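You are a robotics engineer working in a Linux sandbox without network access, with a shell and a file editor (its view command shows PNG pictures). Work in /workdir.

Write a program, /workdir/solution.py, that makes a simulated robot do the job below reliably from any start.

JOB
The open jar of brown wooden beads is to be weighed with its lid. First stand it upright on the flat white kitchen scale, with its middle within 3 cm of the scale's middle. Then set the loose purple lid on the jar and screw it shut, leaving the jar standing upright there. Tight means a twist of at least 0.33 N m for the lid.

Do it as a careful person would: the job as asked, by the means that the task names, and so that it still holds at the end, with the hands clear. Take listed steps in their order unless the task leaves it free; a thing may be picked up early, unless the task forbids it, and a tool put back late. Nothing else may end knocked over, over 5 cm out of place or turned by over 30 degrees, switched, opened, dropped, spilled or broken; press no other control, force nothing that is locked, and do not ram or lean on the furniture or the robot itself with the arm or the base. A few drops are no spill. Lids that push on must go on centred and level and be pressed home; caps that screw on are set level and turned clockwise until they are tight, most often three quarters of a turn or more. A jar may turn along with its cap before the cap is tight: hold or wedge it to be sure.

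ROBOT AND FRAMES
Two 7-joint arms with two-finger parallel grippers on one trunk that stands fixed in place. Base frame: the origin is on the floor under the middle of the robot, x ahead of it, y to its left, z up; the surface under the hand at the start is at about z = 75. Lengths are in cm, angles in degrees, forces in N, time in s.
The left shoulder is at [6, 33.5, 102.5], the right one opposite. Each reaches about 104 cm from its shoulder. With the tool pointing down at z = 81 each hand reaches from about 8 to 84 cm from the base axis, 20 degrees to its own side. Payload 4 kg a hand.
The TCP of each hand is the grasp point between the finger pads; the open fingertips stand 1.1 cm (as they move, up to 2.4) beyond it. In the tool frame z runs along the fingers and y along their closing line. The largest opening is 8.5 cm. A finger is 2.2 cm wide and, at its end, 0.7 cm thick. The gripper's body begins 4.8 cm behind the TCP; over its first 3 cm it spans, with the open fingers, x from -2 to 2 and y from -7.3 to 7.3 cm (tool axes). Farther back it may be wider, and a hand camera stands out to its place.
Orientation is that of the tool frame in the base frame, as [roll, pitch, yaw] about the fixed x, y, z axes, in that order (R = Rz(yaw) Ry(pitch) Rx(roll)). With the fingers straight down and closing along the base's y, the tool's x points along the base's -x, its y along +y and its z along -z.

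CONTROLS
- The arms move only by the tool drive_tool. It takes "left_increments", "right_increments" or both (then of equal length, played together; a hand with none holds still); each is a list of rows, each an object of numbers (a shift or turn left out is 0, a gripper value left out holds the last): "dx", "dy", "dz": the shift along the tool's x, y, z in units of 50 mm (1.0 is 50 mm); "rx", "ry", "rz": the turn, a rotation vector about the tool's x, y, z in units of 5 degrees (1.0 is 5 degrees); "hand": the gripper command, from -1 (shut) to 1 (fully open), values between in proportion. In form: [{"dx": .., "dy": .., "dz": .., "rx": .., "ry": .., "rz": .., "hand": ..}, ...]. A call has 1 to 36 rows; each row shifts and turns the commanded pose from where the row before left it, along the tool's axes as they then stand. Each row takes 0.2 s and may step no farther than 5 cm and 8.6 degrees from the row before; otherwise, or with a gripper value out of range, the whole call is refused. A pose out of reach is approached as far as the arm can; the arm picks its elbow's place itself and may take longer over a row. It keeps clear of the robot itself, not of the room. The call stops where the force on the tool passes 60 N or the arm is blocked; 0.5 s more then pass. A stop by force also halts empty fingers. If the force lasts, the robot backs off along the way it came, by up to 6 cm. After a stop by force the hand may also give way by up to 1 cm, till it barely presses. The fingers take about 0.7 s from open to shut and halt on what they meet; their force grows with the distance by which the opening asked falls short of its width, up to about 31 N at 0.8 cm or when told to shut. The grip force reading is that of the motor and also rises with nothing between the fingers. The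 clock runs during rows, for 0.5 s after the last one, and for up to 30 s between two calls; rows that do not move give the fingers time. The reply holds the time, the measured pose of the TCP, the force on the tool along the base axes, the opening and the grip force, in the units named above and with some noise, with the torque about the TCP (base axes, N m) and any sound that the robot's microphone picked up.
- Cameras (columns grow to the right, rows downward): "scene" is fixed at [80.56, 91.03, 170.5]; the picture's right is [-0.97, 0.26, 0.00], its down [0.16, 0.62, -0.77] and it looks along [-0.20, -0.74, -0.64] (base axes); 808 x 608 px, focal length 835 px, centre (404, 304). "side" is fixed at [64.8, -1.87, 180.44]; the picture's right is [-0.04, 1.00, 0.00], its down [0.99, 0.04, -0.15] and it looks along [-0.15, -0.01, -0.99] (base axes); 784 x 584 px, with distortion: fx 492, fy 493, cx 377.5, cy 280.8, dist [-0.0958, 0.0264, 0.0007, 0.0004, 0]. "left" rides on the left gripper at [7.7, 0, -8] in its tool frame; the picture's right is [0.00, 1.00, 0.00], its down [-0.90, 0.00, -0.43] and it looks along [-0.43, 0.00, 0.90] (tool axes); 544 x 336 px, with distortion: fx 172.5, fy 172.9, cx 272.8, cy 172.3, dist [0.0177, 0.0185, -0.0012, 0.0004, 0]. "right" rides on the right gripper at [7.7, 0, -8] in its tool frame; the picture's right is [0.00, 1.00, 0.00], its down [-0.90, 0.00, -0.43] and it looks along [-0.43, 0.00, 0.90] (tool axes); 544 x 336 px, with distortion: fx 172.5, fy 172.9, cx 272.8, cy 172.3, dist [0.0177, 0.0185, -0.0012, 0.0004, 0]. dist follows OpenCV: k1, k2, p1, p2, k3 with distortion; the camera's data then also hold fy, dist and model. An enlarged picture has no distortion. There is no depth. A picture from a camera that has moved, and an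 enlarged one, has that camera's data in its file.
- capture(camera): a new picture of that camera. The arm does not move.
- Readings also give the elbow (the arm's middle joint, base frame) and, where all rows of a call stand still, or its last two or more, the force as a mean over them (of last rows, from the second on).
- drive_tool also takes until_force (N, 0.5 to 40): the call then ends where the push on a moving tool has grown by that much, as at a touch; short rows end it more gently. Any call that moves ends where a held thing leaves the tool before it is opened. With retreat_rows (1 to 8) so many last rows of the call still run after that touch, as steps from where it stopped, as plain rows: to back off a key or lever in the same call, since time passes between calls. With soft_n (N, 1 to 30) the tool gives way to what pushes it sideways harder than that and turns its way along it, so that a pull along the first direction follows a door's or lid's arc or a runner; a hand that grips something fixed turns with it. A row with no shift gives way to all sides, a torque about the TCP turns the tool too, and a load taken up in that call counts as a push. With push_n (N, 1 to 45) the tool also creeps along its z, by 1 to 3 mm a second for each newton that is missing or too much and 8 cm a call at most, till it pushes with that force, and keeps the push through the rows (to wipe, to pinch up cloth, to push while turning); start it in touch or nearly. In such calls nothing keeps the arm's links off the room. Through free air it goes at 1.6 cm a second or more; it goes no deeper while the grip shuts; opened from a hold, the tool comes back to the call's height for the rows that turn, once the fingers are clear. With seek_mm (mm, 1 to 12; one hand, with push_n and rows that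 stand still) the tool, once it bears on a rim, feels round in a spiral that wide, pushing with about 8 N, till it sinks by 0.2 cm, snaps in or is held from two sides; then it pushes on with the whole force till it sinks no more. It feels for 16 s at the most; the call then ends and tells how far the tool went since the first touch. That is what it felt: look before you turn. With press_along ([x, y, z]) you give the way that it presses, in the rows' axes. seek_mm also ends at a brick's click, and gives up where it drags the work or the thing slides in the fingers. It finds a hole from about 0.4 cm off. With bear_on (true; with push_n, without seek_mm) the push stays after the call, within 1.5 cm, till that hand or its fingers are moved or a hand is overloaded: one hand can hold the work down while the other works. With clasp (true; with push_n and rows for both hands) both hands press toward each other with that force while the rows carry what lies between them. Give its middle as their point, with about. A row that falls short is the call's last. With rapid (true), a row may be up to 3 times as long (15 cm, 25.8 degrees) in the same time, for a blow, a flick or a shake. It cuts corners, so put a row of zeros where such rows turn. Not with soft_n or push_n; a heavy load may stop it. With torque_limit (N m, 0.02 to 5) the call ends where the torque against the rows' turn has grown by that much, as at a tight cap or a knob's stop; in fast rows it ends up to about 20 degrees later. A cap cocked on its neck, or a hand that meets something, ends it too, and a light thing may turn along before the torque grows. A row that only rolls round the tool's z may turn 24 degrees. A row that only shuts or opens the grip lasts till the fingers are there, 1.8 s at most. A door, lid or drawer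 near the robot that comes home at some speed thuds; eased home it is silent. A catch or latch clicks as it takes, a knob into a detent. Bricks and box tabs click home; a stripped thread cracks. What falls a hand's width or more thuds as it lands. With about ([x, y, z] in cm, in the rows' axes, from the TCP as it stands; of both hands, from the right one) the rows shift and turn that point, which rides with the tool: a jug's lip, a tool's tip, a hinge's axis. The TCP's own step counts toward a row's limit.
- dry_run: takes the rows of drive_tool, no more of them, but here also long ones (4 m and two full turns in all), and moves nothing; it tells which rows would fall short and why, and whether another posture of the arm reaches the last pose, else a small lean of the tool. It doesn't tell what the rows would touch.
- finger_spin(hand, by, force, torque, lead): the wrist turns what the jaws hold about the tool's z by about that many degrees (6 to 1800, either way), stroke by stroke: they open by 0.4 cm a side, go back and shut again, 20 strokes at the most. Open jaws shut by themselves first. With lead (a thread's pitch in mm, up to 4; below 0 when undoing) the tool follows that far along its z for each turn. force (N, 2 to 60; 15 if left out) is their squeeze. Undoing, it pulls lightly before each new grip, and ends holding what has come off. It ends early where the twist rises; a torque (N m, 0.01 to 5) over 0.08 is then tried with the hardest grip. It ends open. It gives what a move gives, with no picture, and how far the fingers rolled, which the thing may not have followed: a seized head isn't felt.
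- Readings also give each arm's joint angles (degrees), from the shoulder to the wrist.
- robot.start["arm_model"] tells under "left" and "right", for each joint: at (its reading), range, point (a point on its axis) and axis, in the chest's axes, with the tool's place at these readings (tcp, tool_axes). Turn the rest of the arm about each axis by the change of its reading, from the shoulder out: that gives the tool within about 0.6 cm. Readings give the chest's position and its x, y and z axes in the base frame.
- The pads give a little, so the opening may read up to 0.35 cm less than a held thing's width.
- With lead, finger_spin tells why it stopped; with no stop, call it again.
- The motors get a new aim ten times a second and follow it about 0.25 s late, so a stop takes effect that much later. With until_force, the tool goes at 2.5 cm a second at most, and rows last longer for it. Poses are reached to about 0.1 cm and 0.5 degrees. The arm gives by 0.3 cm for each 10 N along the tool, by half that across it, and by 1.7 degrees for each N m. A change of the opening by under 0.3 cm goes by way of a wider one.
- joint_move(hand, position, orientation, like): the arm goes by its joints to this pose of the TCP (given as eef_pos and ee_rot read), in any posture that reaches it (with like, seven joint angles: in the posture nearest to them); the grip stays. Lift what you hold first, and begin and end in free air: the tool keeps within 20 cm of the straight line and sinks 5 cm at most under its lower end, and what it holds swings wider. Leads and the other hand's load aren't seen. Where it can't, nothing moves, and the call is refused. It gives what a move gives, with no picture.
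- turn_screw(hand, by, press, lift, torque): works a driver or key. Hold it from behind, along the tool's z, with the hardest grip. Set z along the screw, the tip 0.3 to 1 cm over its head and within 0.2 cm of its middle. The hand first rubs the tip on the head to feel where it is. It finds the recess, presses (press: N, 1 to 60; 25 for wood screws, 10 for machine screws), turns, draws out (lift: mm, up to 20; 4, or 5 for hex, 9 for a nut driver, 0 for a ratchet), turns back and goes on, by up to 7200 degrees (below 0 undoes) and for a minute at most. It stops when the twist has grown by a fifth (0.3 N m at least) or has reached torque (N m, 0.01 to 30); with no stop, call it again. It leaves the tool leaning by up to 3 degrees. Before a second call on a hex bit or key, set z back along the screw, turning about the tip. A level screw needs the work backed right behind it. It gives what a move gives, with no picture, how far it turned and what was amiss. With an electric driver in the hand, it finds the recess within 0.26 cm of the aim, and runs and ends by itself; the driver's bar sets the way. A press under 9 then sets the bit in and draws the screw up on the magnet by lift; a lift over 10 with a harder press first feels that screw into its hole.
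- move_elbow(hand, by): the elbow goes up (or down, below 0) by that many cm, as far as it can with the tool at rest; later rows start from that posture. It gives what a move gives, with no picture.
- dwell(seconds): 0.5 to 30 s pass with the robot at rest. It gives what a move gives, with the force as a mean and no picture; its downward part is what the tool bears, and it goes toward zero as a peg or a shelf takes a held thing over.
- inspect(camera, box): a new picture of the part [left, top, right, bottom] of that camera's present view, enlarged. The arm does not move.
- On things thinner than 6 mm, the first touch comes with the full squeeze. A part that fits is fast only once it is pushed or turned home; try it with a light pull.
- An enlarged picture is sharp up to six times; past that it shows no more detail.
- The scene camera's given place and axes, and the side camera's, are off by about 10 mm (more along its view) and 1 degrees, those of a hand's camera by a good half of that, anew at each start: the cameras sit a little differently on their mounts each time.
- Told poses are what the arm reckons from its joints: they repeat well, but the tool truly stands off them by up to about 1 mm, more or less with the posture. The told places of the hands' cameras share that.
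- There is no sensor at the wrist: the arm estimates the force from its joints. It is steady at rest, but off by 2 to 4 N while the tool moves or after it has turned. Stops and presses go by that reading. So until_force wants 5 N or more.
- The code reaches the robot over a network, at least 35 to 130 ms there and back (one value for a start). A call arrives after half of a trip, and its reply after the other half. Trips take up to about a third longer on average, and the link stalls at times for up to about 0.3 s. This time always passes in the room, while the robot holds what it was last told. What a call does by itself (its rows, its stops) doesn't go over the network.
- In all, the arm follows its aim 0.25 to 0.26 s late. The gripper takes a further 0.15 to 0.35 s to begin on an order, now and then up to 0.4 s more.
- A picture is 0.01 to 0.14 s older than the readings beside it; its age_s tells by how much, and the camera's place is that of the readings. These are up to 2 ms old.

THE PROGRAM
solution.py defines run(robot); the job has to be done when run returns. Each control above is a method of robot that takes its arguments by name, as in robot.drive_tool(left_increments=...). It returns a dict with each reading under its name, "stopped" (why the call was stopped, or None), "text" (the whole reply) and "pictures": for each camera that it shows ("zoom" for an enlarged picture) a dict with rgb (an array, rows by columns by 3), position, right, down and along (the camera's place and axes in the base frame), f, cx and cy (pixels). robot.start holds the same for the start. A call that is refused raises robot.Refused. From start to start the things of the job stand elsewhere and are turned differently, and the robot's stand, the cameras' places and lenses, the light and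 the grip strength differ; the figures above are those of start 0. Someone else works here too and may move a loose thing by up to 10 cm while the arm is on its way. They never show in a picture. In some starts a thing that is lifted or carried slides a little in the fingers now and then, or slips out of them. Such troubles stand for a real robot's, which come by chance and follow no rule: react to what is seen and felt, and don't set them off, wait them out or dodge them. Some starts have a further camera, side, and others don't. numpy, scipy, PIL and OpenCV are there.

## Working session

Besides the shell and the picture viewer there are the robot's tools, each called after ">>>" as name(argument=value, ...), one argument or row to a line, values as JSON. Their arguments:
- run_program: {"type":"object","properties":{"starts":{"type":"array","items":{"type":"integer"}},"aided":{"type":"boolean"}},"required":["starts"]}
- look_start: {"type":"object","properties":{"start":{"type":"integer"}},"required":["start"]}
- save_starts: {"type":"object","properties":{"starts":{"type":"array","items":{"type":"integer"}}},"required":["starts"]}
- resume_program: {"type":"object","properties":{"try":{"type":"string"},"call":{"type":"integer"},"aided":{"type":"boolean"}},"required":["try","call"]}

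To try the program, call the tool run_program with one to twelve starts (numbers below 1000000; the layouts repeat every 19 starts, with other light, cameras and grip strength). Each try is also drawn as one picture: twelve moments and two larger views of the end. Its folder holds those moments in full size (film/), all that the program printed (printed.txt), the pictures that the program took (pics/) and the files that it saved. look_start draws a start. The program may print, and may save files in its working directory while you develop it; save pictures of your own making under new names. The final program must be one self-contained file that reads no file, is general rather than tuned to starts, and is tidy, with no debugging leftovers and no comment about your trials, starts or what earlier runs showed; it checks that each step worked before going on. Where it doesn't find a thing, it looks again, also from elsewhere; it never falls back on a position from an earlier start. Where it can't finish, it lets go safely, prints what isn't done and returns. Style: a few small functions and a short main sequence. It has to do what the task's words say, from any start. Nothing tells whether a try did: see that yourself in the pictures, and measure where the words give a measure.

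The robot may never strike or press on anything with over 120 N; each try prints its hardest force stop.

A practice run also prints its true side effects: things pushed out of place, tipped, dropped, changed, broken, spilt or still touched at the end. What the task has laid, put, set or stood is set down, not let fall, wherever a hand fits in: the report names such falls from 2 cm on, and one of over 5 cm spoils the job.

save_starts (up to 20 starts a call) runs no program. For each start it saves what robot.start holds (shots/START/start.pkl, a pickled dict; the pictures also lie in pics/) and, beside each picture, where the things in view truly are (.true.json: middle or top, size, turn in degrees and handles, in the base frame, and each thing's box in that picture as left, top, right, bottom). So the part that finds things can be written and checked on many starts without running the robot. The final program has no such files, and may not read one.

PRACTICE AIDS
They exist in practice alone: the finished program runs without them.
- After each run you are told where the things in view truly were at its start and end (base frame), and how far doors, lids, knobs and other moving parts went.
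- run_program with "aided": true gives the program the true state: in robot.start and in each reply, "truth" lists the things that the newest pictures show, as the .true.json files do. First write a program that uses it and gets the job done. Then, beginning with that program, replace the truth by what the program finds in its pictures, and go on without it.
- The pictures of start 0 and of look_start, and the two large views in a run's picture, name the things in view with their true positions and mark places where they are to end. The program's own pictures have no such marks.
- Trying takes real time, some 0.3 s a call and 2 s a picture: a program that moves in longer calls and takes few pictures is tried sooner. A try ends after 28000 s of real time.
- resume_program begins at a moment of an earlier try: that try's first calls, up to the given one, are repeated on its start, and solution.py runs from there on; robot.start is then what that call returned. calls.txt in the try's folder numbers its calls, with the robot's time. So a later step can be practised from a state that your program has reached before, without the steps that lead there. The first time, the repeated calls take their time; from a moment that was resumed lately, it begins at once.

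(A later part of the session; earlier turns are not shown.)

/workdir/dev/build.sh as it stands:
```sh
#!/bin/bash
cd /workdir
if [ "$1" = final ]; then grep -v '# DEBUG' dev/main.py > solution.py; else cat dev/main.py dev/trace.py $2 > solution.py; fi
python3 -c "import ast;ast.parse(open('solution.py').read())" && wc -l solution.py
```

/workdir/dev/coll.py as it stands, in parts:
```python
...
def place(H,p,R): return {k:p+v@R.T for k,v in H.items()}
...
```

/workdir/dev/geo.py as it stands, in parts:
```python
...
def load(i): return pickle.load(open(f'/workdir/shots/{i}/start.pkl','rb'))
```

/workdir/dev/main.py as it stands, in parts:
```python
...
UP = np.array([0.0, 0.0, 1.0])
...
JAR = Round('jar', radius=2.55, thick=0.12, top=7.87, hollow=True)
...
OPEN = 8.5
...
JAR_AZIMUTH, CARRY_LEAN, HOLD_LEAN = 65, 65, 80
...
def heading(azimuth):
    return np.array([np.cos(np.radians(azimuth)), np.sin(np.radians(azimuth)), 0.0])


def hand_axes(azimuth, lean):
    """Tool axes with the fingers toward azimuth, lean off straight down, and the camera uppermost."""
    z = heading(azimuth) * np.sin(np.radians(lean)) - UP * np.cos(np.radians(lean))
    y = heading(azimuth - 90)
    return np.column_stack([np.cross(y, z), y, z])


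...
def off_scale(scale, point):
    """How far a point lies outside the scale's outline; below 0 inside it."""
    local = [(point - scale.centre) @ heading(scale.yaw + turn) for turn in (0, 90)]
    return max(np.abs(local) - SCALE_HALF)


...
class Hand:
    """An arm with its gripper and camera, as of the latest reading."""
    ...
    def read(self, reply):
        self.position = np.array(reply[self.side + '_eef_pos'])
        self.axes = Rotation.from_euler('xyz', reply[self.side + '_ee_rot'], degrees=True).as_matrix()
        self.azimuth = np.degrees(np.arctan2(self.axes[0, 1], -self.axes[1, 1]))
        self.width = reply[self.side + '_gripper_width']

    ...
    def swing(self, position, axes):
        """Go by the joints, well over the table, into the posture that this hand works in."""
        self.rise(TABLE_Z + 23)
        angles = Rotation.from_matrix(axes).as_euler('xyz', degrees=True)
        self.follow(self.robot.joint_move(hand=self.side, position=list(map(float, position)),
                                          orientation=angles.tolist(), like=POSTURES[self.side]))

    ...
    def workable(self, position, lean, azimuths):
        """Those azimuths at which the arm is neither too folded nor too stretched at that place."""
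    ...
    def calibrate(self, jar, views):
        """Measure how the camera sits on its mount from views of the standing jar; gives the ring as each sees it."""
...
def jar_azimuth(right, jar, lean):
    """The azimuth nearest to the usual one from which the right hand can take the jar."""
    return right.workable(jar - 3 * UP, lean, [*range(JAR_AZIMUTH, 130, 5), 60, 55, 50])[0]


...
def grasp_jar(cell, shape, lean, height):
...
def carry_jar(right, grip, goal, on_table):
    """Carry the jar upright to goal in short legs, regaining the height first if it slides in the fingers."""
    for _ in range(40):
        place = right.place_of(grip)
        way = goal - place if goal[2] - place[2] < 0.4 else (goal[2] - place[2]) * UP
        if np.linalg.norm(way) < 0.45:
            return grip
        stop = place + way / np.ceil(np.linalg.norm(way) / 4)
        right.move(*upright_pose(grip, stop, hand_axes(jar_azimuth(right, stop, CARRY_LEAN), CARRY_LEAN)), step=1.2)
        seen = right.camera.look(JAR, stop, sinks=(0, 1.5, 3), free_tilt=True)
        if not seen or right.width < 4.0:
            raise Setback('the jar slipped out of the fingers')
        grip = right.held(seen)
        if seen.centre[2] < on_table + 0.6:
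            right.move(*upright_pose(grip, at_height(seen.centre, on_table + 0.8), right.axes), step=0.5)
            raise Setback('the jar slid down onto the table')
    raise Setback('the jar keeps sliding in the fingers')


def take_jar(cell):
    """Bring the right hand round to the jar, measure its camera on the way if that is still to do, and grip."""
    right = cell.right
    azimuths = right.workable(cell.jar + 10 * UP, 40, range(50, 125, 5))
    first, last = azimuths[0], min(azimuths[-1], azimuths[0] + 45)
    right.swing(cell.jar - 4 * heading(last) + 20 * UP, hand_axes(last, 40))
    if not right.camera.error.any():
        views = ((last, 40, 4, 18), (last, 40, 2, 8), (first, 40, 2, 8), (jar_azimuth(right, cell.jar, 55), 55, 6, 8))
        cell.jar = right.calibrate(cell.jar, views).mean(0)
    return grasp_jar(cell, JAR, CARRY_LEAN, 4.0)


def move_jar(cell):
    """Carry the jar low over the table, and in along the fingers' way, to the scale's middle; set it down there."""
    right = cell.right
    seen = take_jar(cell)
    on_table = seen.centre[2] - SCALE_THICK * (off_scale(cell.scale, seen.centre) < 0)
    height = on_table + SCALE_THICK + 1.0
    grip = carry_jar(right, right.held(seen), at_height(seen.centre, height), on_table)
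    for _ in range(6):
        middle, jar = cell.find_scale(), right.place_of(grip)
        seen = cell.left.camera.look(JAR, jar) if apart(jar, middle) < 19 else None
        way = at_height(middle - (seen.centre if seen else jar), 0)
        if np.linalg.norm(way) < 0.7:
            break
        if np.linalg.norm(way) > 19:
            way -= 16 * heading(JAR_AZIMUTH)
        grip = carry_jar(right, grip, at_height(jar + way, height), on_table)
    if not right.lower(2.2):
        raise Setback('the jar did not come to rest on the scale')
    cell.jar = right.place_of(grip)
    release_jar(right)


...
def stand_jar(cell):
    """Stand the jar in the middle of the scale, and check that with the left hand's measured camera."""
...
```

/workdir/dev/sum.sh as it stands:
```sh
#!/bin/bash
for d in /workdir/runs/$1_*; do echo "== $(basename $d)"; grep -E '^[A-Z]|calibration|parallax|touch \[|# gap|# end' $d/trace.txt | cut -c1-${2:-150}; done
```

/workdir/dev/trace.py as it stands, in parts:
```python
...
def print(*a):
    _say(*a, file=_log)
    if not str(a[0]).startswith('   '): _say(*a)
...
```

```bash
cd /workdir; cut -c1-210 runs/015_start42/trace.txt | head -90; dev/sum.sh 015 | grep -E '==|parallax|gap'
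```

```text
    look1 right jar guess [ 50.75 -23.    83.77] -> [ 51.69 -22.83  81.91] q1.00 tilt 0.0 TRUE [ 51.6  -23.    82.87] tilt 0
    look2 left lid guess [76.5 30.  77.4] -> [80.05 31.69 73.81] q0.60 tilt 0.0 TRUE [58.  10.  76.5] tilt 0
    look3 left lid guess [57.5  10.25 77.4 ] -> [58.36 10.23 75.8 ] q1.00 tilt 0.0 TRUE [58.  10.  76.5] tilt 0
   # scale (array([82.5 , 16.25, 76.8 ]), np.float64(3.0), np.float64(0.92))
      t10 l [ 63.51  25.24 104.77] az -21.8 lean 35.1 w 8.53 0.0 F [3.1, -1.4, 2.8] q [-14, 18, -20, 96, -7, 33, 23]  
   # scale near (array([83. , 15.5, 76.8]), np.float64(3.0), np.float64(0.92))
      t24 r [ 52.43 -26.79 101.92] az 100.1 lean 40.0 w 8.53 0.0 F [-2.2, -0.7, -0.9] q [7, 36, 39, 81, 129, -100, -44]  
      t24 r [ 52.32 -26.68  99.87] az 100.1 lean 40.0 w 8.53 0.0 F [-1.7, -1.5, -1.0] q [7, 37, 38, 84, 128, -97, -42]  
    look4 right jar guess [ 51.69 -22.83  81.91] -> [ 51.6  -22.49  82.08] q1.00 tilt 0.0 TRUE [ 51.6  -23.    82.87] tilt 0
      t26 r [ 52.06 -24.91  89.92] az 99.7 lean 40.0 w 8.53 0.0 F [-1.6, -0.3, 0.0] q [9, 44, 37, 92, 124, -87, -33]  
    look5 right jar guess [ 51.69 -22.83  81.91] -> [ 51.57 -22.52  82.1 ] q1.00 tilt 0.0 TRUE [ 51.6  -23.    82.87] tilt 0
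      t29 r [ 50.5  -24.45  89.93] az 55.2 lean 39.9 w 8.53 0.1 F [-1.8, -0.8, -1.3] q [19, 30, 44, 125, 99, -60, -43]  
    look6 right jar guess [ 51.69 -22.83  81.91] -> [ 51.91 -22.64  82.09] q1.00 tilt 0.0 TRUE [ 51.6  -23.    82.87] tilt 0
      t30 r [ 49.17 -28.33  89.93] az 64.9 lean 55.1 w 8.53 0.0 F [-2.1, -0.1, -0.6] q [-3, 41, 38, 122, 101, -82, -21]  
    look7 right jar guess [ 51.69 -22.83  81.91] -> [ 51.95 -22.43  82.21] q1.00 tilt 0.0 TRUE [ 51.6  -23.    82.87] tilt 0
   # calibration [-0.04  0.24 -0.74] [-0.1  -0.05 -0.07] [ 51.62 -22.97  82.73] [-0.    0.   -0.01 -0.02 -0.    0.01 -0.01 -0.01  0.01  0.03  0.02 -0.02]
      t32 r [ 46.29 -34.38  91.26] az 65.1 lean 65.2 w 8.53 0.0 F [-1.8, -0.3, -1.2] q [-18, 47, 37, 118, 107, -96, -11]  
    look8 right jar guess [ 51.62 -22.97  82.73] -> [ 51.73 -22.87  82.68] q1.00 tilt 0.0 TRUE [ 51.6  -23.    82.87] tilt 0
      t35 r [ 48.76 -29.16  82.16] az 65.2 lean 65.2 w 8.53 0.1 F [-3.0, 0.0, -0.8] q [-14, 59, 30, 120, 95, -91, -3]  
    look9 right jar guess [ 51.73 -22.87  82.68] -> [ 51.73 -22.88  82.71] q0.87 tilt 0.0 TRUE [ 51.6  -23.    82.87] tilt 0
      t37 r [ 51.49 -23.44  79.27] az 65.0 lean 64.7 w 8.53 0.2 F [-1.4, -1.2, -1.4] q [-7, 62, 25, 119, 85, -86, -3]  
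    look10 right jar guess [ 51.73 -22.88  82.71] -> [ 51.63 -22.9   82.82] q0.99 tilt 0.0 TRUE [ 51.6  -23.    82.87] tilt 0
      t39 r [ 51.49 -23.46  79.32] az 65.0 lean 64.7 w 5.77 20.4 F [-2.0, -1.2, -2.3] q [-6, 62, 26, 120, 85, -87, -3]  
    look11 right jar guess [ 51.63 -22.9   82.82] -> [ 51.77 -22.98  82.81] q1.00 tilt 0.0 TRUE [ 51.7  -23.1   82.87] tilt 0
      t40 r [ 51.47 -23.52  82.1 ] az 65.0 lean 64.7 w 5.77 19.6 F [-1.7, -1.1, -1.8] q [-6, 58, 26, 121, 87, -87, -6]  
    look12 right jar guess [ 51.77 -22.98  85.61] -> [ 51.77 -23.02  85.54] q1.00 tilt 0.6 | [ 51.49 -23.54  85.17] q1.00 tilt 65.3 | [ 51.65 -23.48  84.94] q0.82 tilt 63.4 TRUE [ 51.7  -23.1   85.57] tilt 0
   # scale near (array([83. , 15.5, 76.8]), np.float64(3.0), np.float64(0.92))
      t43 r [ 54.24 -20.8   82.07] az 65.0 lean 64.7 w 5.77 19.9 F [-2.1, -0.8, -1.8] q [-2, 58, 25, 118, 82, -84, -10]  
    look13 right jar guess [ 54.49 -20.35  85.55] -> [ 54.51 -20.31  85.54] q1.00 tilt 0.5 | [ 54.51 -20.31  85.54] q1.00 tilt 0.5 | [ 55.77 -19.77  82.84] q0.42 tilt 37.2 TRUE [ 54.5  -20.4   85.67] tilt 0
      t45 r [ 56.9  -18.14  82.14] az 64.9 lean 64.7 w 5.77 19.5 F [-1.5, -0.2, -2.5] q [1, 58, 23, 114, 79, -82, -14]  
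    look14 right jar guess [ 57.23 -17.65  85.55] -> [ 57.19 -17.62  85.62] q1.00 tilt 0.5 | [ 56.92 -18.14  85.25] q1.00 tilt 65.3 | [ 57.8  -16.55  84.98] q0.53 tilt 12.4 TRUE [ 57.2  -17.7   85.67] tilt 0
      t47 r [ 59.61 -15.44  82.09] az 65.0 lean 64.7 w 5.77 18.7 F [-2.5, -0.1, -2.1] q [4, 58, 22, 110, 76, -79, -19]  
    look15 right jar guess [ 59.92 -14.96  85.62] -> [ 59.9  -14.94  85.58] q1.00 tilt 0.5 | [ 59.9  -14.94  85.58] q1.00 tilt 0.5 | [ 59.9  -14.94  85.58] q0.98 tilt 0.5 TRUE [ 59.9  -15.1   85.67] tilt 0
      t49 r [ 62.29 -12.79  82.08] az 65.0 lean 64.7 w 5.77 19.9 F [-1.5, -0.1, -1.3] q [7, 59, 20, 106, 74, -76, -23]  
    look16 right jar guess [ 62.63 -12.28  85.59] -> [ 62.57 -12.32  85.54] q1.00 tilt 0.8 | [ 62.57 -12.32  85.55] q1.00 tilt 0.8 | [ 62.73 -12.21  85.09] q0.60 tilt 3.7 TRUE [ 62.5  -12.4   85.67] tilt 0
      t51 r [ 65.11 -10.16  82.08] az 65.0 lean 64.7 w 5.77 20.1 F [-1.8, -0.2, -3.8] q [10, 60, 20, 101, 72, -73, -28]  
    look17 right jar guess [65.3  -9.66 85.56] -> [65.41 -9.69 85.53] q0.99 tilt 0.5 | [ 65.13 -10.21  85.16] q0.99 tilt 65.2 | [65.34 -9.35 84.6 ] q0.58 tilt 13.8 TRUE [65.4  -9.8  85.67] tilt 0
      t53 r [67.72 -7.45 82.12] az 64.9 lean 64.7 w 5.77 19.5 F [-2.5, -0.9, -2.5] q [12, 61, 19, 95, 72, -70, -32]  
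    look18 right jar guess [68.11 -7.02 85.55] -> [68.04 -6.98 85.59] q0.97 tilt 0.5 | [68.04 -6.98 85.59] q0.98 tilt 0.5 TRUE [68.   -7.1  85.67] tilt 0
      t55 r [70.47 -4.81 82.06] az 64.9 lean 64.7 w 5.77 19.9 F [-2.8, 0.2, -1.8] q [14, 62, 18, 89, 71, -66, -37]  
    look19 right jar guess [70.78 -4.32 85.6 ] -> [70.78 -4.37 85.52] q0.97 tilt 0.6 | [70.51 -4.89 85.15] q0.96 tilt 65.0 | [71.25 -2.94 84.85] q0.39 tilt 21.2 TRUE [70.7  -4.5  85.57] tilt 0
      t57 r [73.23 -2.1  82.12] az 65.0 lean 64.7 w 5.77 19.9 F [-2.4, 0.0, -2.9] q [16, 64, 18, 82, 71, -64, -42]  
    look20 right jar guess [73.51 -1.68 85.56] -> [73.51 -1.64 85.57] q0.89 tilt 0.4 | [73.51 -1.63 85.57] q0.90 tilt 0.4 TRUE [73.5  -1.7  85.67] tilt 0
      t58 r [75.96  0.58 82.17] az 64.9 lean 64.7 w 5.77 19.6 F [-1.5, -1.0, -1.9] q [17, 67, 18, 74, 72, -61, -48]  
    look21 right jar guess [76.24  1.   85.61] -> [76.22  1.04 85.62] q0.87 tilt 0.5 | [76.22  1.04 85.62] q0.88 tilt 0.5 | [76.22  1.05 85.53] q0.84 tilt 3.3 TRUE [76.2   0.9  85.77] tilt 0
   # scale near (array([83. , 15.5, 76.8]), np.float64(3.0), np.float64(0.92))
    look22 left jar guess [76.22  1.04 85.62] -> [76.    0.48 85.72] q0.97 tilt 0.0 TRUE [76.2   0.9  85.77] tilt 0
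      t61 r [77.34  3.58 82.14] az 65.3 lean 64.7 w 5.77 20.2 F [-2.3, 0.2, -2.5] q [19, 69, 17, 69, 73, -58, -52]  
    look23 right jar guess [77.62  4.05 85.62] -> [77.61  4.04 85.59] q0.89 tilt 0.6 | [77.61  4.04 85.59] q0.90 tilt 0.6 TRUE [77.6   3.9  85.67] tilt 0
      t63 r [78.79  6.6  82.17] az 64.9 lean 64.7 w 5.77 19.9 F [-1.9, -0.6, -3.1] q [21, 71, 17, 63, 73, -55, -56]  
    look24 right jar guess [79.01  7.05 85.6 ] -> [79.05  7.07 85.62] q0.90 tilt 0.5 | [79.05  7.07 85.61] q0.91 tilt 0.4 | [80.52  8.44 84.21] q0.44 tilt 16.6 TRUE [79.    6.9  85.77] tilt 0
      t64 r [80.14  9.63 82.14] az 65.0 lean 64.7 w 5.77 20.1 F [-1.9, -0.6, -2.7] q [22, 73, 17, 57, 75, -52, -61]  
    look25 right jar guess [80.44 10.07 85.61] -> [80.39 10.11 85.56] q0.91 tilt 0.4 | [80.39 10.11 85.56] q0.92 tilt 0.4 | [81.13 11.78 84.43] q0.39 tilt 19.3 TRUE [80.4  10.   85.67] tilt 0
      t66 r [81.49 12.56 82.15] az 64.9 lean 64.7 w 5.77 19.5 F [-1.5, -0.1, -1.3] q [24, 76, 18, 49, 77, -50, -68]  
    look26 right jar guess [81.8  13.09 85.59] -> [81.64 12.72 85.18] q1.00 tilt 3.5 | [81.64 12.72 85.18] q1.00 tilt 3.6 | [81.64 12.72 85.16] q0.93 tilt 2.9 TRUE [81.7  12.8  85.07] tilt 4
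   # scale near (array([82.75, 15.75, 76.8 ]), np.float64(3.0), np.float64(0.75))
    look27 left jar guess [81.64 12.72 85.18] -> [81.45 12.16 85.12] q0.87 tilt 0.0 TRUE [81.7  12.8  85.07] tilt 4
   # scale near (array([82.75, 15.5 , 76.8 ]), np.float64(3.0), np.float64(0.75))
    look28 left jar guess [81.64 12.72 85.18] -> [81.45 12.16 85.11] q0.86 tilt 0.0 TRUE [81.7  12.8  85.07] tilt 4
   # scale near (array([82.75, 15.75, 76.8 ]), np.float64(3.0), np.float64(0.75))
    look29 left jar guess [81.64 12.72 85.18] -> [81.45 12.16 85.12] q0.86 tilt 0.0 TRUE [81.7  12.8  85.07] tilt 4
   # scale near (array([82.75, 15.75, 76.8 ]), np.float64(3.0), np.float64(0.75))
    look30 left jar guess [81.64 12.72 85.18] -> [81.45 12.16 85.12] q0.86 tilt 0.0 TRUE [81.7  12.8  85.07] tilt 4
      t72 r [81.62 12.57 81.64] az 64.9 lean 64.6 w 5.77 20.0 F [-0.2, 0.7, -1.0] q [24, 77, 18, 48, 77, -50, -68] stopped in row 9 (right hand): the force on the tool changed by as much as was asked; the comma
      t74 r [81.62 12.57 81.63] az 65.0 lean 64.6 w 8.53 0.0 F [0.2, 0.4, -1.4] q [24, 77, 18, 48, 77, -50, -68]  
      t76 r [78.54  6.02 85.11] az 64.9 lean 64.6 w 8.53 0.1 F [-0.6, -0.5, 0.0] q [20, 67, 17, 65, 76, -55, -58]  
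      t78 r [74.31 -3.11 94.05] az 64.9 lean 64.6 w 8.53 0.0 F [-0.3, 0.1, -1.1] q [15, 53, 20, 80, 81, -63, -56]  
    look31 left jar guess [81.77 12.73 84.67] -> [81.65 12.53 84.55] q1.00 tilt 0.0 TRUE [81.9  13.   84.67] tilt 0
   # scale near (array([83. , 15.5, 76.8]), np.float64(3.0), np.float64(0.91))
Setback: the jar does not stand in the middle of the scale.
    look32 right jar guess [82.5  13.75 83.77] -> [82.1  13.14 84.33] q0.89 tilt 0.0 TRUE [81.9  13.   84.67] tilt 0
   # scale near (array([83. , 15.5, 76.8]), np.float64(3.0), np.float64(0.91))
      t81 l [ 64.    24.49 104.84] az -21.8 lean 35.1 w 8.53 0.1 F [3.2, -2.0, 3.5] q [-12, 19, -20, 95, -6, 33, 22]  
   # scale near (array([83. , 15.5, 76.8]), np.float64(3.0), np.float64(0.91))
Setback: the place is out of the right hand's reach.
    look33 right jar guess [82.5  13.75 83.77] -> [82.1  13.14 84.33] q0.90 tilt 0.0 TRUE [81.9  13.   84.67] tilt 0
   # scale near (array([83. , 15.5, 76.8]), np.float64(3.0), np.float64(0.91))
      t83 l [ 63.99  24.48 104.82] az -21.8 lean 35.1 w 8.53 0.1 F [3.3, -1.3, 3.9] q [-12, 19, -20, 95, -6, 33, 22]  
   # scale near (array([83. , 15.5, 76.8]), np.float64(3.0), np.float64(0.91))
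Setback: the place is out of the right hand's reach.
    look34 right jar guess [82.5  13.75 83.77] -> [82.1  13.15 84.33] q0.89 tilt 0.0 TRUE [81.9  13.   84.67] tilt 0
   # scale near (array([83. , 15.5, 76.8]), np.float64(3.0), np.float64(0.91))
      t86 l [ 63.99  24.48 104.82] az -21.8 lean 35.1 w 8.53 0.1 F [4.4, -1.1, 3.7] q [-12, 19, -20, 95, -6, 33, 22]  
   # scale near (array([83. , 15.5, 76.8]), np.float64(3.0), np.float64(0.91))
Setback: the place is out of the right hand's reach.
    look35 right jar guess [82.5  13.75 83.77] -> [82.1  13.14 84.33] q0.90 tilt 0.0 TRUE [81.9  13.   84.67] tilt 0
   # scale near (array([83. , 15.5, 76.8]), np.float64(3.0), np.float64(0.91))
      t88 l [ 63.99  24.48 104.82] az -21.8 lean 35.1 w 8.53 0.2 F [4.3, -1.3, 3.1] q [-12, 19, -20, 95, -6, 33, 22]  
   # scale near (array([83. , 15.5, 76.8]), np.float64(3.0), np.float64(0.91))
Setback: the place is out of the right hand's reach.
== 015_start14
   # parallax [-0.13 -0.03 -0.03]
   # gap [ 0.   -0.04  2.08] [0.03 0.02 2.01]
== 015_start39
   # parallax [-0.01  0.01  0.01]
   # gap [-0.02  0.    2.02] [-0.01  0.04  2.02]
== 015_start40
   # parallax [-0.04  0.    0.01]
   # gap [0.01 0.05 1.99] [-0.    0.04  1.99]
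== 015_start41
   # parallax [-0.04  0.01  0.  ]
   # gap [-0.02  0.07  1.94] [-0.05  0.04  1.95]
== 015_start42
== 015_start43
   # parallax [-0.07  0.02  0.04]
   # gap [-0.01 -0.02  1.96] [0.01 0.01 2.  ]
== 015_start44
   # parallax [-0.02 -0.02 -0.01]
   # gap [-0.06  0.01  1.99] [-0.05  0.05  1.99]
== 015_start45
   # parallax [-0.06  0.01  0.05]
   # gap [0.02 0.01 1.95] [-0.    0.05  1.97]
== 015_start46
   # parallax [-0.06 -0.01  0.02]
   # gap [ 0.02 -0.01  2.01] [-0.02  0.03  1.97]
== 015_start47
   # parallax [-0.09  0.02  0.04]
   # gap [ 0.03 -0.03  2.  ] [-0.   -0.02  2.01]
== 015_start48
   # parallax [-0.04  0.    0.01]
   # gap [ 0.03 -0.    1.96] [ 0.03 -0.    1.92]
== 015_start49
   # parallax [-0.06  0.02  0.05]
   # gap [ 0.04 -0.04  1.99] [ 0.07 -0.07  1.95]
```

```bash
cd /workdir && for s in 40 43 44 45; do echo == $s; grep -B5 -A3 'Setback' runs/015_start$s/trace.txt | sed -E 's/ q \[[^]]*\]//; s/\| .*TRUE/TRUE/' | cut -c1-150; done; grep 'turned' runs/015_start45/trace.txt | tail -8
```

```text
== 40
      t34 r [ 55.45 -29.04  79.27] az 64.9 lean 64.8 w 5.96 35.5 F [3.1, 1.4, -2.8]  
    look10 right jar guess [ 55.65 -28.43  82.78] -> [ 55.8  -28.46  82.77] q0.91 tilt 0.0 TRUE [ 55.8  -28.4   82.87] tilt 0
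      t36 r [ 55.46 -29.05  82.13] az 64.9 lean 64.8 w 5.92 16.1 F [4.7, 2.9, -2.1]  
    look11 right jar guess [ 55.8  -28.46  85.57] -> [ 55.77 -28.55  82.76] q1.00 tilt 0.5 TRUE [ 55.7  -28.5   82.87] tilt 0
      t37 r [ 55.4  -29.07  82.83] az 64.9 lean 64.8 w 5.92 35.1 F [4.0, 1.1, -3.8]  
Setback: the jar slid down onto the table.
      t39 r [ 55.44 -29.05  82.11] az 64.8 lean 64.8 w 5.92 35.6 F [-1.0, 1.4, 1.1] stopped in row 7 (right hand): the force on the tool changed by as
      t40 r [ 55.43 -29.05  82.11] az 64.8 lean 64.8 w 8.51 0.0 F [-1.3, 1.6, 0.6]  
      t42 r [ 52.33 -35.65  85.51] az 64.8 lean 64.8 w 8.51 0.0 F [0.3, 1.2, 0.2]  
== 43
      t44 r [66.22 -3.39 82.02] az 64.7 lean 65.1 w 5.88 34.2 F [4.3, 0.0, -0.2]  
    look12 right jar guess [66.57 -2.82 85.64] -> [66.48 -2.8  85.66] q0.90 tilt 0.6 TRUE [66.5  -2.8  85.67] tilt 0
      t46 r [69.42 -1.68 82.18] az 65.2 lean 65.2 w 5.8 33.7 F [3.3, 0.6, 3.5]  
    look13 right jar guess [69.65 -1.12 85.66] -> [69.64 -1.19 83.08] q1.00 tilt 0.1 TRUE [69.7  -1.1  83.07] tilt 0
      t47 r [69.4  -1.72 82.63] az 65.2 lean 65.1 w 5.8 33.2 F [5.6, 2.0, -0.3]  
Setback: the jar slid down onto the table.
      t49 r [69.45 -1.68 82.18] az 65.2 lean 65.2 w 5.8 33.6 F [-0.9, -0.6, 1.0] stopped in row 7 (right hand): the force on the tool changed by as mu
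      t51 r [69.45 -1.68 82.18] az 65.2 lean 65.2 w 8.53 0.2 F [-0.7, -0.5, 0.5]  
      t53 r [66.38 -8.33 85.59] az 65.2 lean 65.2 w 8.53 0.1 F [-0.7, 0.4, -0.2]  
== 44
      t38 r [39.3  -5.98 82.11] az 95.0 lean 64.9 w 5.95 43.3 F [0.6, -2.7, -4.5]  
    look13 right jar guess [39.22 -5.36 85.77] -> [39.18 -5.32 85.71] q0.88 tilt 0.6 TRUE [39.2  -5.4  85.57] tilt 0
      t40 r [42.74 -5.84 82.15] az 90.1 lean 65.0 w 5.92 43.2 F [2.2, -3.6, -3.2]  
    look14 right jar guess [42.59 -5.2  85.73] -> [42.68 -5.24 83.01] q1.00 tilt 0.9 TRUE [42.7  -5.3  82.87] tilt 0
      t42 r [42.71 -5.86 83.  ] az 90.1 lean 65.1 w 5.6 43.6 F [2.2, -3.0, -1.4]  
Setback: the jar slid down onto the table.
      t44 r [42.73 -5.84 83.05] az 90.1 lean 65.1 w 5.52 40.2 F [-0.4, -0.7, 2.5] stopped in row 4 (right hand): the force on the tool changed by as m
      t45 r [42.72 -5.85 82.94] az 90.2 lean 65.1 w 8.51 0.1 F [-0.1, -0.5, 0.1]  
      t47 r [ 42.73 -13.15  86.38] az 90.1 lean 65.1 w 8.51 0.1 F [-0.7, -0.1, 2.2]  
== 45
      t37 r [50.37 -5.08 79.35] az 70.0 lean 65.4 w 5.97 33.3 F [-1.9, 2.0, 3.2]  
    look10 right jar guess [50.6  -4.51 82.76] -> [50.66 -4.53 82.78] q0.86 tilt 0.0 TRUE [50.7  -4.4  82.87] tilt 0
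      t39 r [50.41 -5.08 82.21] az 74.8 lean 65.3 w 5.97 33.6 F [-1.6, 1.9, 3.5]  
    look11 right jar guess [50.66 -4.53 85.58] -> [50.62 -4.59 82.76] q0.89 tilt 0.7 TRUE [50.6  -4.5  82.87] tilt 0
      t41 r [50.42 -4.97 82.97] az 74.8 lean 65.2 w 5.97 32.5 F [-0.9, 2.8, 1.2]  
Setback: the jar slid down onto the table.
      t43 r [50.41 -5.05 82.22] az 74.8 lean 65.3 w 5.97 32.8 F [-1.7, -0.4, 1.3] stopped in row 8 (right hand): the force on the tool changed by as m
      t44 r [50.41 -5.05 82.22] az 74.8 lean 65.3 w 8.53 0.1 F [-1.5, -0.9, 0.5]  
      t46 r [ 48.57 -12.06  85.58] az 74.8 lean 65.3 w 8.53 0.1 F [0.8, -0.3, 1.3]  
--
      t64 r [50.41 -5.2  79.34] az 70.1 lean 64.7 w 5.89 32.8 F [0.0, -0.6, 0.8]  
    look16 right jar guess [50.62 -4.55 82.76] -> [50.74 -4.56 82.77] q0.86 tilt 0.0 TRUE [50.7  -4.4  82.87] tilt 0
      t66 r [50.48 -5.25 82.19] az 75.1 lean 64.7 w 5.81 33.0 F [-1.0, -0.2, 4.6]  
    look17 right jar guess [50.74 -4.56 85.57] -> [50.75 -4.53 82.8 ] q0.89 tilt 0.4 TRUE [50.8  -4.4  82.87] tilt 0
      t67 r [50.39 -5.21 82.86] az 75.2 lean 64.7 w 5.81 32.7 F [-0.3, -0.6, -1.2]  
Setback: the jar slid down onto the table.
      t70 r [50.45 -5.19 82.16] az 75.2 lean 64.7 w 5.81 32.5 F [0.6, 0.4, 0.4] stopped in row 7 (right hand): the force on the tool changed by as muc
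      t71 r [50.45 -5.19 82.16] az 75.2 lean 64.7 w 8.53 0.1 F [0.2, 0.2, 0.3]  
      t73 r [ 48.6  -12.24  85.61] az 75.1 lean 64.8 w 8.53 0.1 F [0.5, 0.0, 0.0]  
   # turned 266 twist 0.47 0.76 -0.58 [0.6, 1.2, 0.1]
   # turned 267 twist 0.53 0.93 -0.64 [0.5, 1.7, 0.2]
   # turned 269 twist 0.59 0.73 -0.71 [-0.3, 0.8, 0.5]
   # turned 270 twist 0.59 0.8 -0.68 [-0.5, 0.6, 1.7]
   # turned 272 twist 0.59 0.8 -0.63 [0.1, -0.2, 1.0]
   # turned 273 twist 0.59 0.56 -0.62 [0.7, 1.0, 1.5]
   # turned 275 twist 0.59 0.61 -0.52 [1.2, 0.3, 1.5]
   # turned 276 twist 1.00 1.18 -0.81 [-0.1, 0.6, 2.2]
```

```bash
cd /workdir && python3 - <<'EOF'
import json,glob,os
for s in range(0,39):
    fs=glob.glob(f'shots/{s}/pics/*.true.json') or glob.glob(f'shots/{s}/*.true.json')
    d={}
    for f in fs:
        j=json.load(open(f))
        for t in (j if isinstance(j,list) else j.get('things',j)):
            if t['name'] in('bead jar','lid','kitchen scale'): d[t['name']]=(t.get('centre') or t.get('middle'))[:2]+[t.get('turn',t.get('yaw'))]
    if s<19 or s in (21,25): print(s,d)
EOF
```

```text
0 {'bead jar': [42.9, -4.8, 62.0], 'kitchen scale': [83.0, 6.0, -86.0], 'lid': [58.0, 0.0, -90.0]}
1 {'bead jar': [60.5, -21.2, -60.0], 'kitchen scale': [83.0, 16.0, -86.0], 'lid': [58.0, 10.0, -90.0]}
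2 {'bead jar': [55.6, -28.4, 152.0], 'kitchen scale': [70.6, 9.4, 167.0], 'lid': [53.0, 5.0, -90.0]}
3 {'bead jar': [52.8, -38.4, 43.0], 'kitchen scale': [73.0, 6.0, -86.0], 'lid': [48.0, 0.0, -90.0]}
4 {'bead jar': [51.6, -23.0, 111.0], 'kitchen scale': [83.0, 16.0, -86.0], 'lid': [58.0, 10.0, -90.0]}
5 {'bead jar': [63.4, -4.5, -153.0], 'kitchen scale': [83.0, 16.0, -86.0], 'lid': [58.0, 10.0, -90.0]}
6 {'bead jar': [35.9, -5.5, 6.0], 'kitchen scale': [63.0, 9.8, -4.0], 'lid': [48.0, 5.0, -90.0]}
7 {'bead jar': [50.6, -4.4, -167.0], 'kitchen scale': [78.0, 11.0, -86.0], 'lid': [53.0, 5.0, -90.0]}
8 {'bead jar': [50.4, -33.7, 4.0], 'kitchen scale': [78.0, 11.0, -86.0], 'lid': [53.0, 5.0, -90.0]}
9 {'bead jar': [42.6, -8.8, -55.0], 'kitchen scale': [78.0, 11.0, -86.0], 'lid': [53.0, 5.0, -90.0]}
10 {'bead jar': [60.5, -20.4, 143.0], 'kitchen scale': [78.0, 16.0, -86.0], 'lid': [53.0, 10.0, -90.0]}
11 {'bead jar': [41.6, -28.1, -90.0], 'kitchen scale': [73.0, 16.0, -86.0], 'lid': [48.0, 10.0, -90.0]}
12 {'bead jar': [33.3, -10.1, -49.0], 'kitchen scale': [73.0, 11.0, -86.0], 'lid': [48.0, 5.0, -90.0]}
13 {'bead jar': [39.1, -13.3, -115.0], 'kitchen scale': [78.0, 6.0, -86.0], 'lid': [53.0, 0.0, -90.0]}
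14 {'bead jar': [52.1, -7.6, -102.0], 'kitchen scale': [78.0, 11.0, -86.0], 'lid': [53.0, 5.0, -90.0]}
15 {'bead jar': [55.2, -37.3, -118.0], 'kitchen scale': [83.0, 6.0, -86.0], 'lid': [58.0, 0.0, -90.0]}
16 {'bead jar': [53.6, -18.3, -87.0], 'kitchen scale': [78.0, 16.0, -86.0], 'lid': [53.0, 10.0, -90.0]}
17 {'bead jar': [56.7, -16.8, -121.0], 'kitchen scale': [78.0, 16.0, -86.0], 'lid': [53.0, 10.0, -90.0]}
18 {'bead jar': [56.9, -3.9, -31.0], 'kitchen scale': [83.0, 11.0, -86.0], 'lid': [58.0, 5.0, -90.0]}
21 {'bead jar': [55.6, -28.4, 152.0], 'kitchen scale': [70.6, 9.4, 167.0], 'lid': [53.0, 5.0, -90.0]}
25 {'bead jar': [35.9, -5.5, 6.0], 'kitchen scale': [63.0, 9.8, -4.0], 'lid': [48.0, 5.0, -90.0]}
```

```bash
cd /workdir/dev && python3 - <<'EOF'
s=open('main.py').read()
def rep(a,b):
    global s
    assert s.count(a)==1,(s.count(a),a)
    s=s.replace(a,b)
rep('''        way = goal - place if goal[2] - place[2] < 0.4 else (goal[2] - place[2]) * UP
        if np.linalg.norm(way) < 0.45:
            return grip
''','''        if np.linalg.norm(goal - place) < 0.5:
            return grip
        way = goal - place if goal[2] - place[2] < 0.4 else (goal[2] - place[2]) * UP
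''')
i=s.index('def take_jar(cell):'); j=s.index('def move_jar(cell):')
s=s[:i]+'''def survey_jar(cell):
    """Bring the right hand round to the jar, and measure its camera there."""
    right = cell.right
    azimuths = right.workable(cell.jar + 10 * UP, 40, range(50, 125, 5))
    first, last = azimuths[0], min(azimuths[-1], azimuths[0] + 45)
    right.swing(cell.jar - 4 * heading(last) + 20 * UP, hand_axes(last, 40))
    views = ((last, 40, 4, 18), (last, 40, 2, 8), (first, 40, 2, 8), (jar_azimuth(right, cell.jar, 55), 55, 6, 8))
    cell.jar = right.calibrate(cell.jar, views).mean(0)


'''+s[j:]
rep('''    seen = take_jar(cell)
''','''    if not right.camera.error.any():
        survey_jar(cell)
    seen = grasp_jar(cell, JAR, CARRY_LEAN, 4.0)
''')
open('main.py','w').write(s)
EOF
./build.sh debug; cd ..; for d in runs/01[345]_*; do echo -n "$(basename $d): "; grep -E 'look[0-9]+ left lid' $d/trace.txt | grep -o 'TRUE \[[^]]*\]' | awk '{gsub(/[][]/,""); if ($4<77) print $2,$3}' | uniq | tr '\n' ';' ; grep -E 'look[0-9]+ right jar' $d/trace.txt | head -9| grep -o 'TRUE \[[^]]*\]' | awk '{gsub(/[][]/,""); print $2,$3}' | uniq | tr '\n' ';'; echo; done
```

```text
779 solution.py
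013_start12: 48. 5.;48.1 5.1;33.3 -10.1;33.2 -10.1;
013_start3: 48. 0.;48.1 0.1;52.8 -38.4;
013_start4: 58. 10.;51.6 -23.;51.5 -23.;
013_start6: 48. 5.;48. 4.9;35.9 -5.5;
014_start10: 53. 10.;61.7 19.6;61.8 19.7;60.5 -20.4;
014_start11: 48. 10.;41.6 -28.1;41.5 -28.1;
014_start13: 53. 0.;53. 0.1;39.1 -13.3;
014_start14: 53. 5.;53. 4.9;52.9 4.9;52.9 4.8;52.1 -7.6;52.2 -7.6;
014_start15: 58. 0.;57.9 0.;55.2 -37.3;55.1 -37.3;
014_start16: 53. 10.;53.1 10.1;53.6 -18.3;
014_start17: 53. 10.;56.7 -16.8;
014_start18: 58. 5.;58.1 5.1;56.9 -3.9;57. -3.9;
014_start5: 58. 10.;58. 9.9;63.4 -4.5;
014_start8: 53. 5.;53.1 5.1;50.4 -33.7;50.3 -33.7;
014_start9: 53. 5.;53. 4.9;42.6 -8.8;
015_start14: 53. 5.;52.1 -7.6;52.2 -7.6;
015_start39: 58. 10.;60.5 -21.2;
015_start40: 53. 5.;53. 5.1;55.6 -28.4;55.8 -28.4;
015_start41: 48. 0.;52.8 -38.4;
015_start42: 58. 10.;51.6 -23.;51.7 -23.1;
015_start43: 58. 10.;58.1 10.1;63.4 -4.5;
015_start44: 48. 5.;35.9 -5.5;
015_start45: 53. 5.;53.1 5.1;50.6 -4.4;50.7 -4.4;
015_start46: 53. 5.;53. 4.9;50.4 -33.7;
015_start47: 53. 5.;53.1 5.1;42.6 -8.8;
015_start48: 53. 10.;60.5 -20.4;
015_start49: 48. 10.;48.1 10.1;41.6 -28.1;41.7 -28.1;
```

```bash
cd /workdir/dev && cat > inj_jar.py <<'EOF'

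# practice only: let the jar go for a moment near the scale's edge
_drive = Hand.drive
_state = {}
def _inj_drive(self, rows, **options):
    cell = _state.get('cell')
    if self.side == 'right' and self.gripping and cell and not _state.get('done') and not options and len(rows) > 2 and self.position[2] > 81.5:
        pos = self.position + 0.7 * heading(self.azimuth)
        for i, row in enumerate(rows[:-1]):
            pos = pos + self.axes @ np.array([row.get(k, 0) for k in ('dx', 'dy', 'dz')]) * 5
            if off_scale(cell.scale, pos) < _state['at']:
                _state['done'] = True
                print('INJECT at %.1f (wanted %.1f), row %d of %d' % (off_scale(cell.scale, pos), _state['at'], i, len(rows)))
                _drive(self, rows[:i + 1] + [{'dx': 0.0}])
                _drive(self, [{'hand': 2 * 6.3 / OPEN - 1}, {'hand': -1}])
                return _drive(self, rows[i + 1:])
    return _drive(self, rows, **options)
Hand.drive = _inj_drive
def do_rest(cell):
    if 'cell' not in _state:
        _state['at'] = np.random.default_rng(int(cell.left.camera.view.rgb.sum())).uniform(0.3, 5.0)
    _state['cell'] = cell
    Hand._cal = getattr(Hand, '_cal', Hand.calibrate)
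    Hand.calibrate = lambda self, jar, views: Hand._cal(self, jar, views) if self.side == 'right' else [jar, jar]
    stand_jar(cell)
EOF
./build.sh debug dev/inj_jar.py
```

```text
804 solution.py
```

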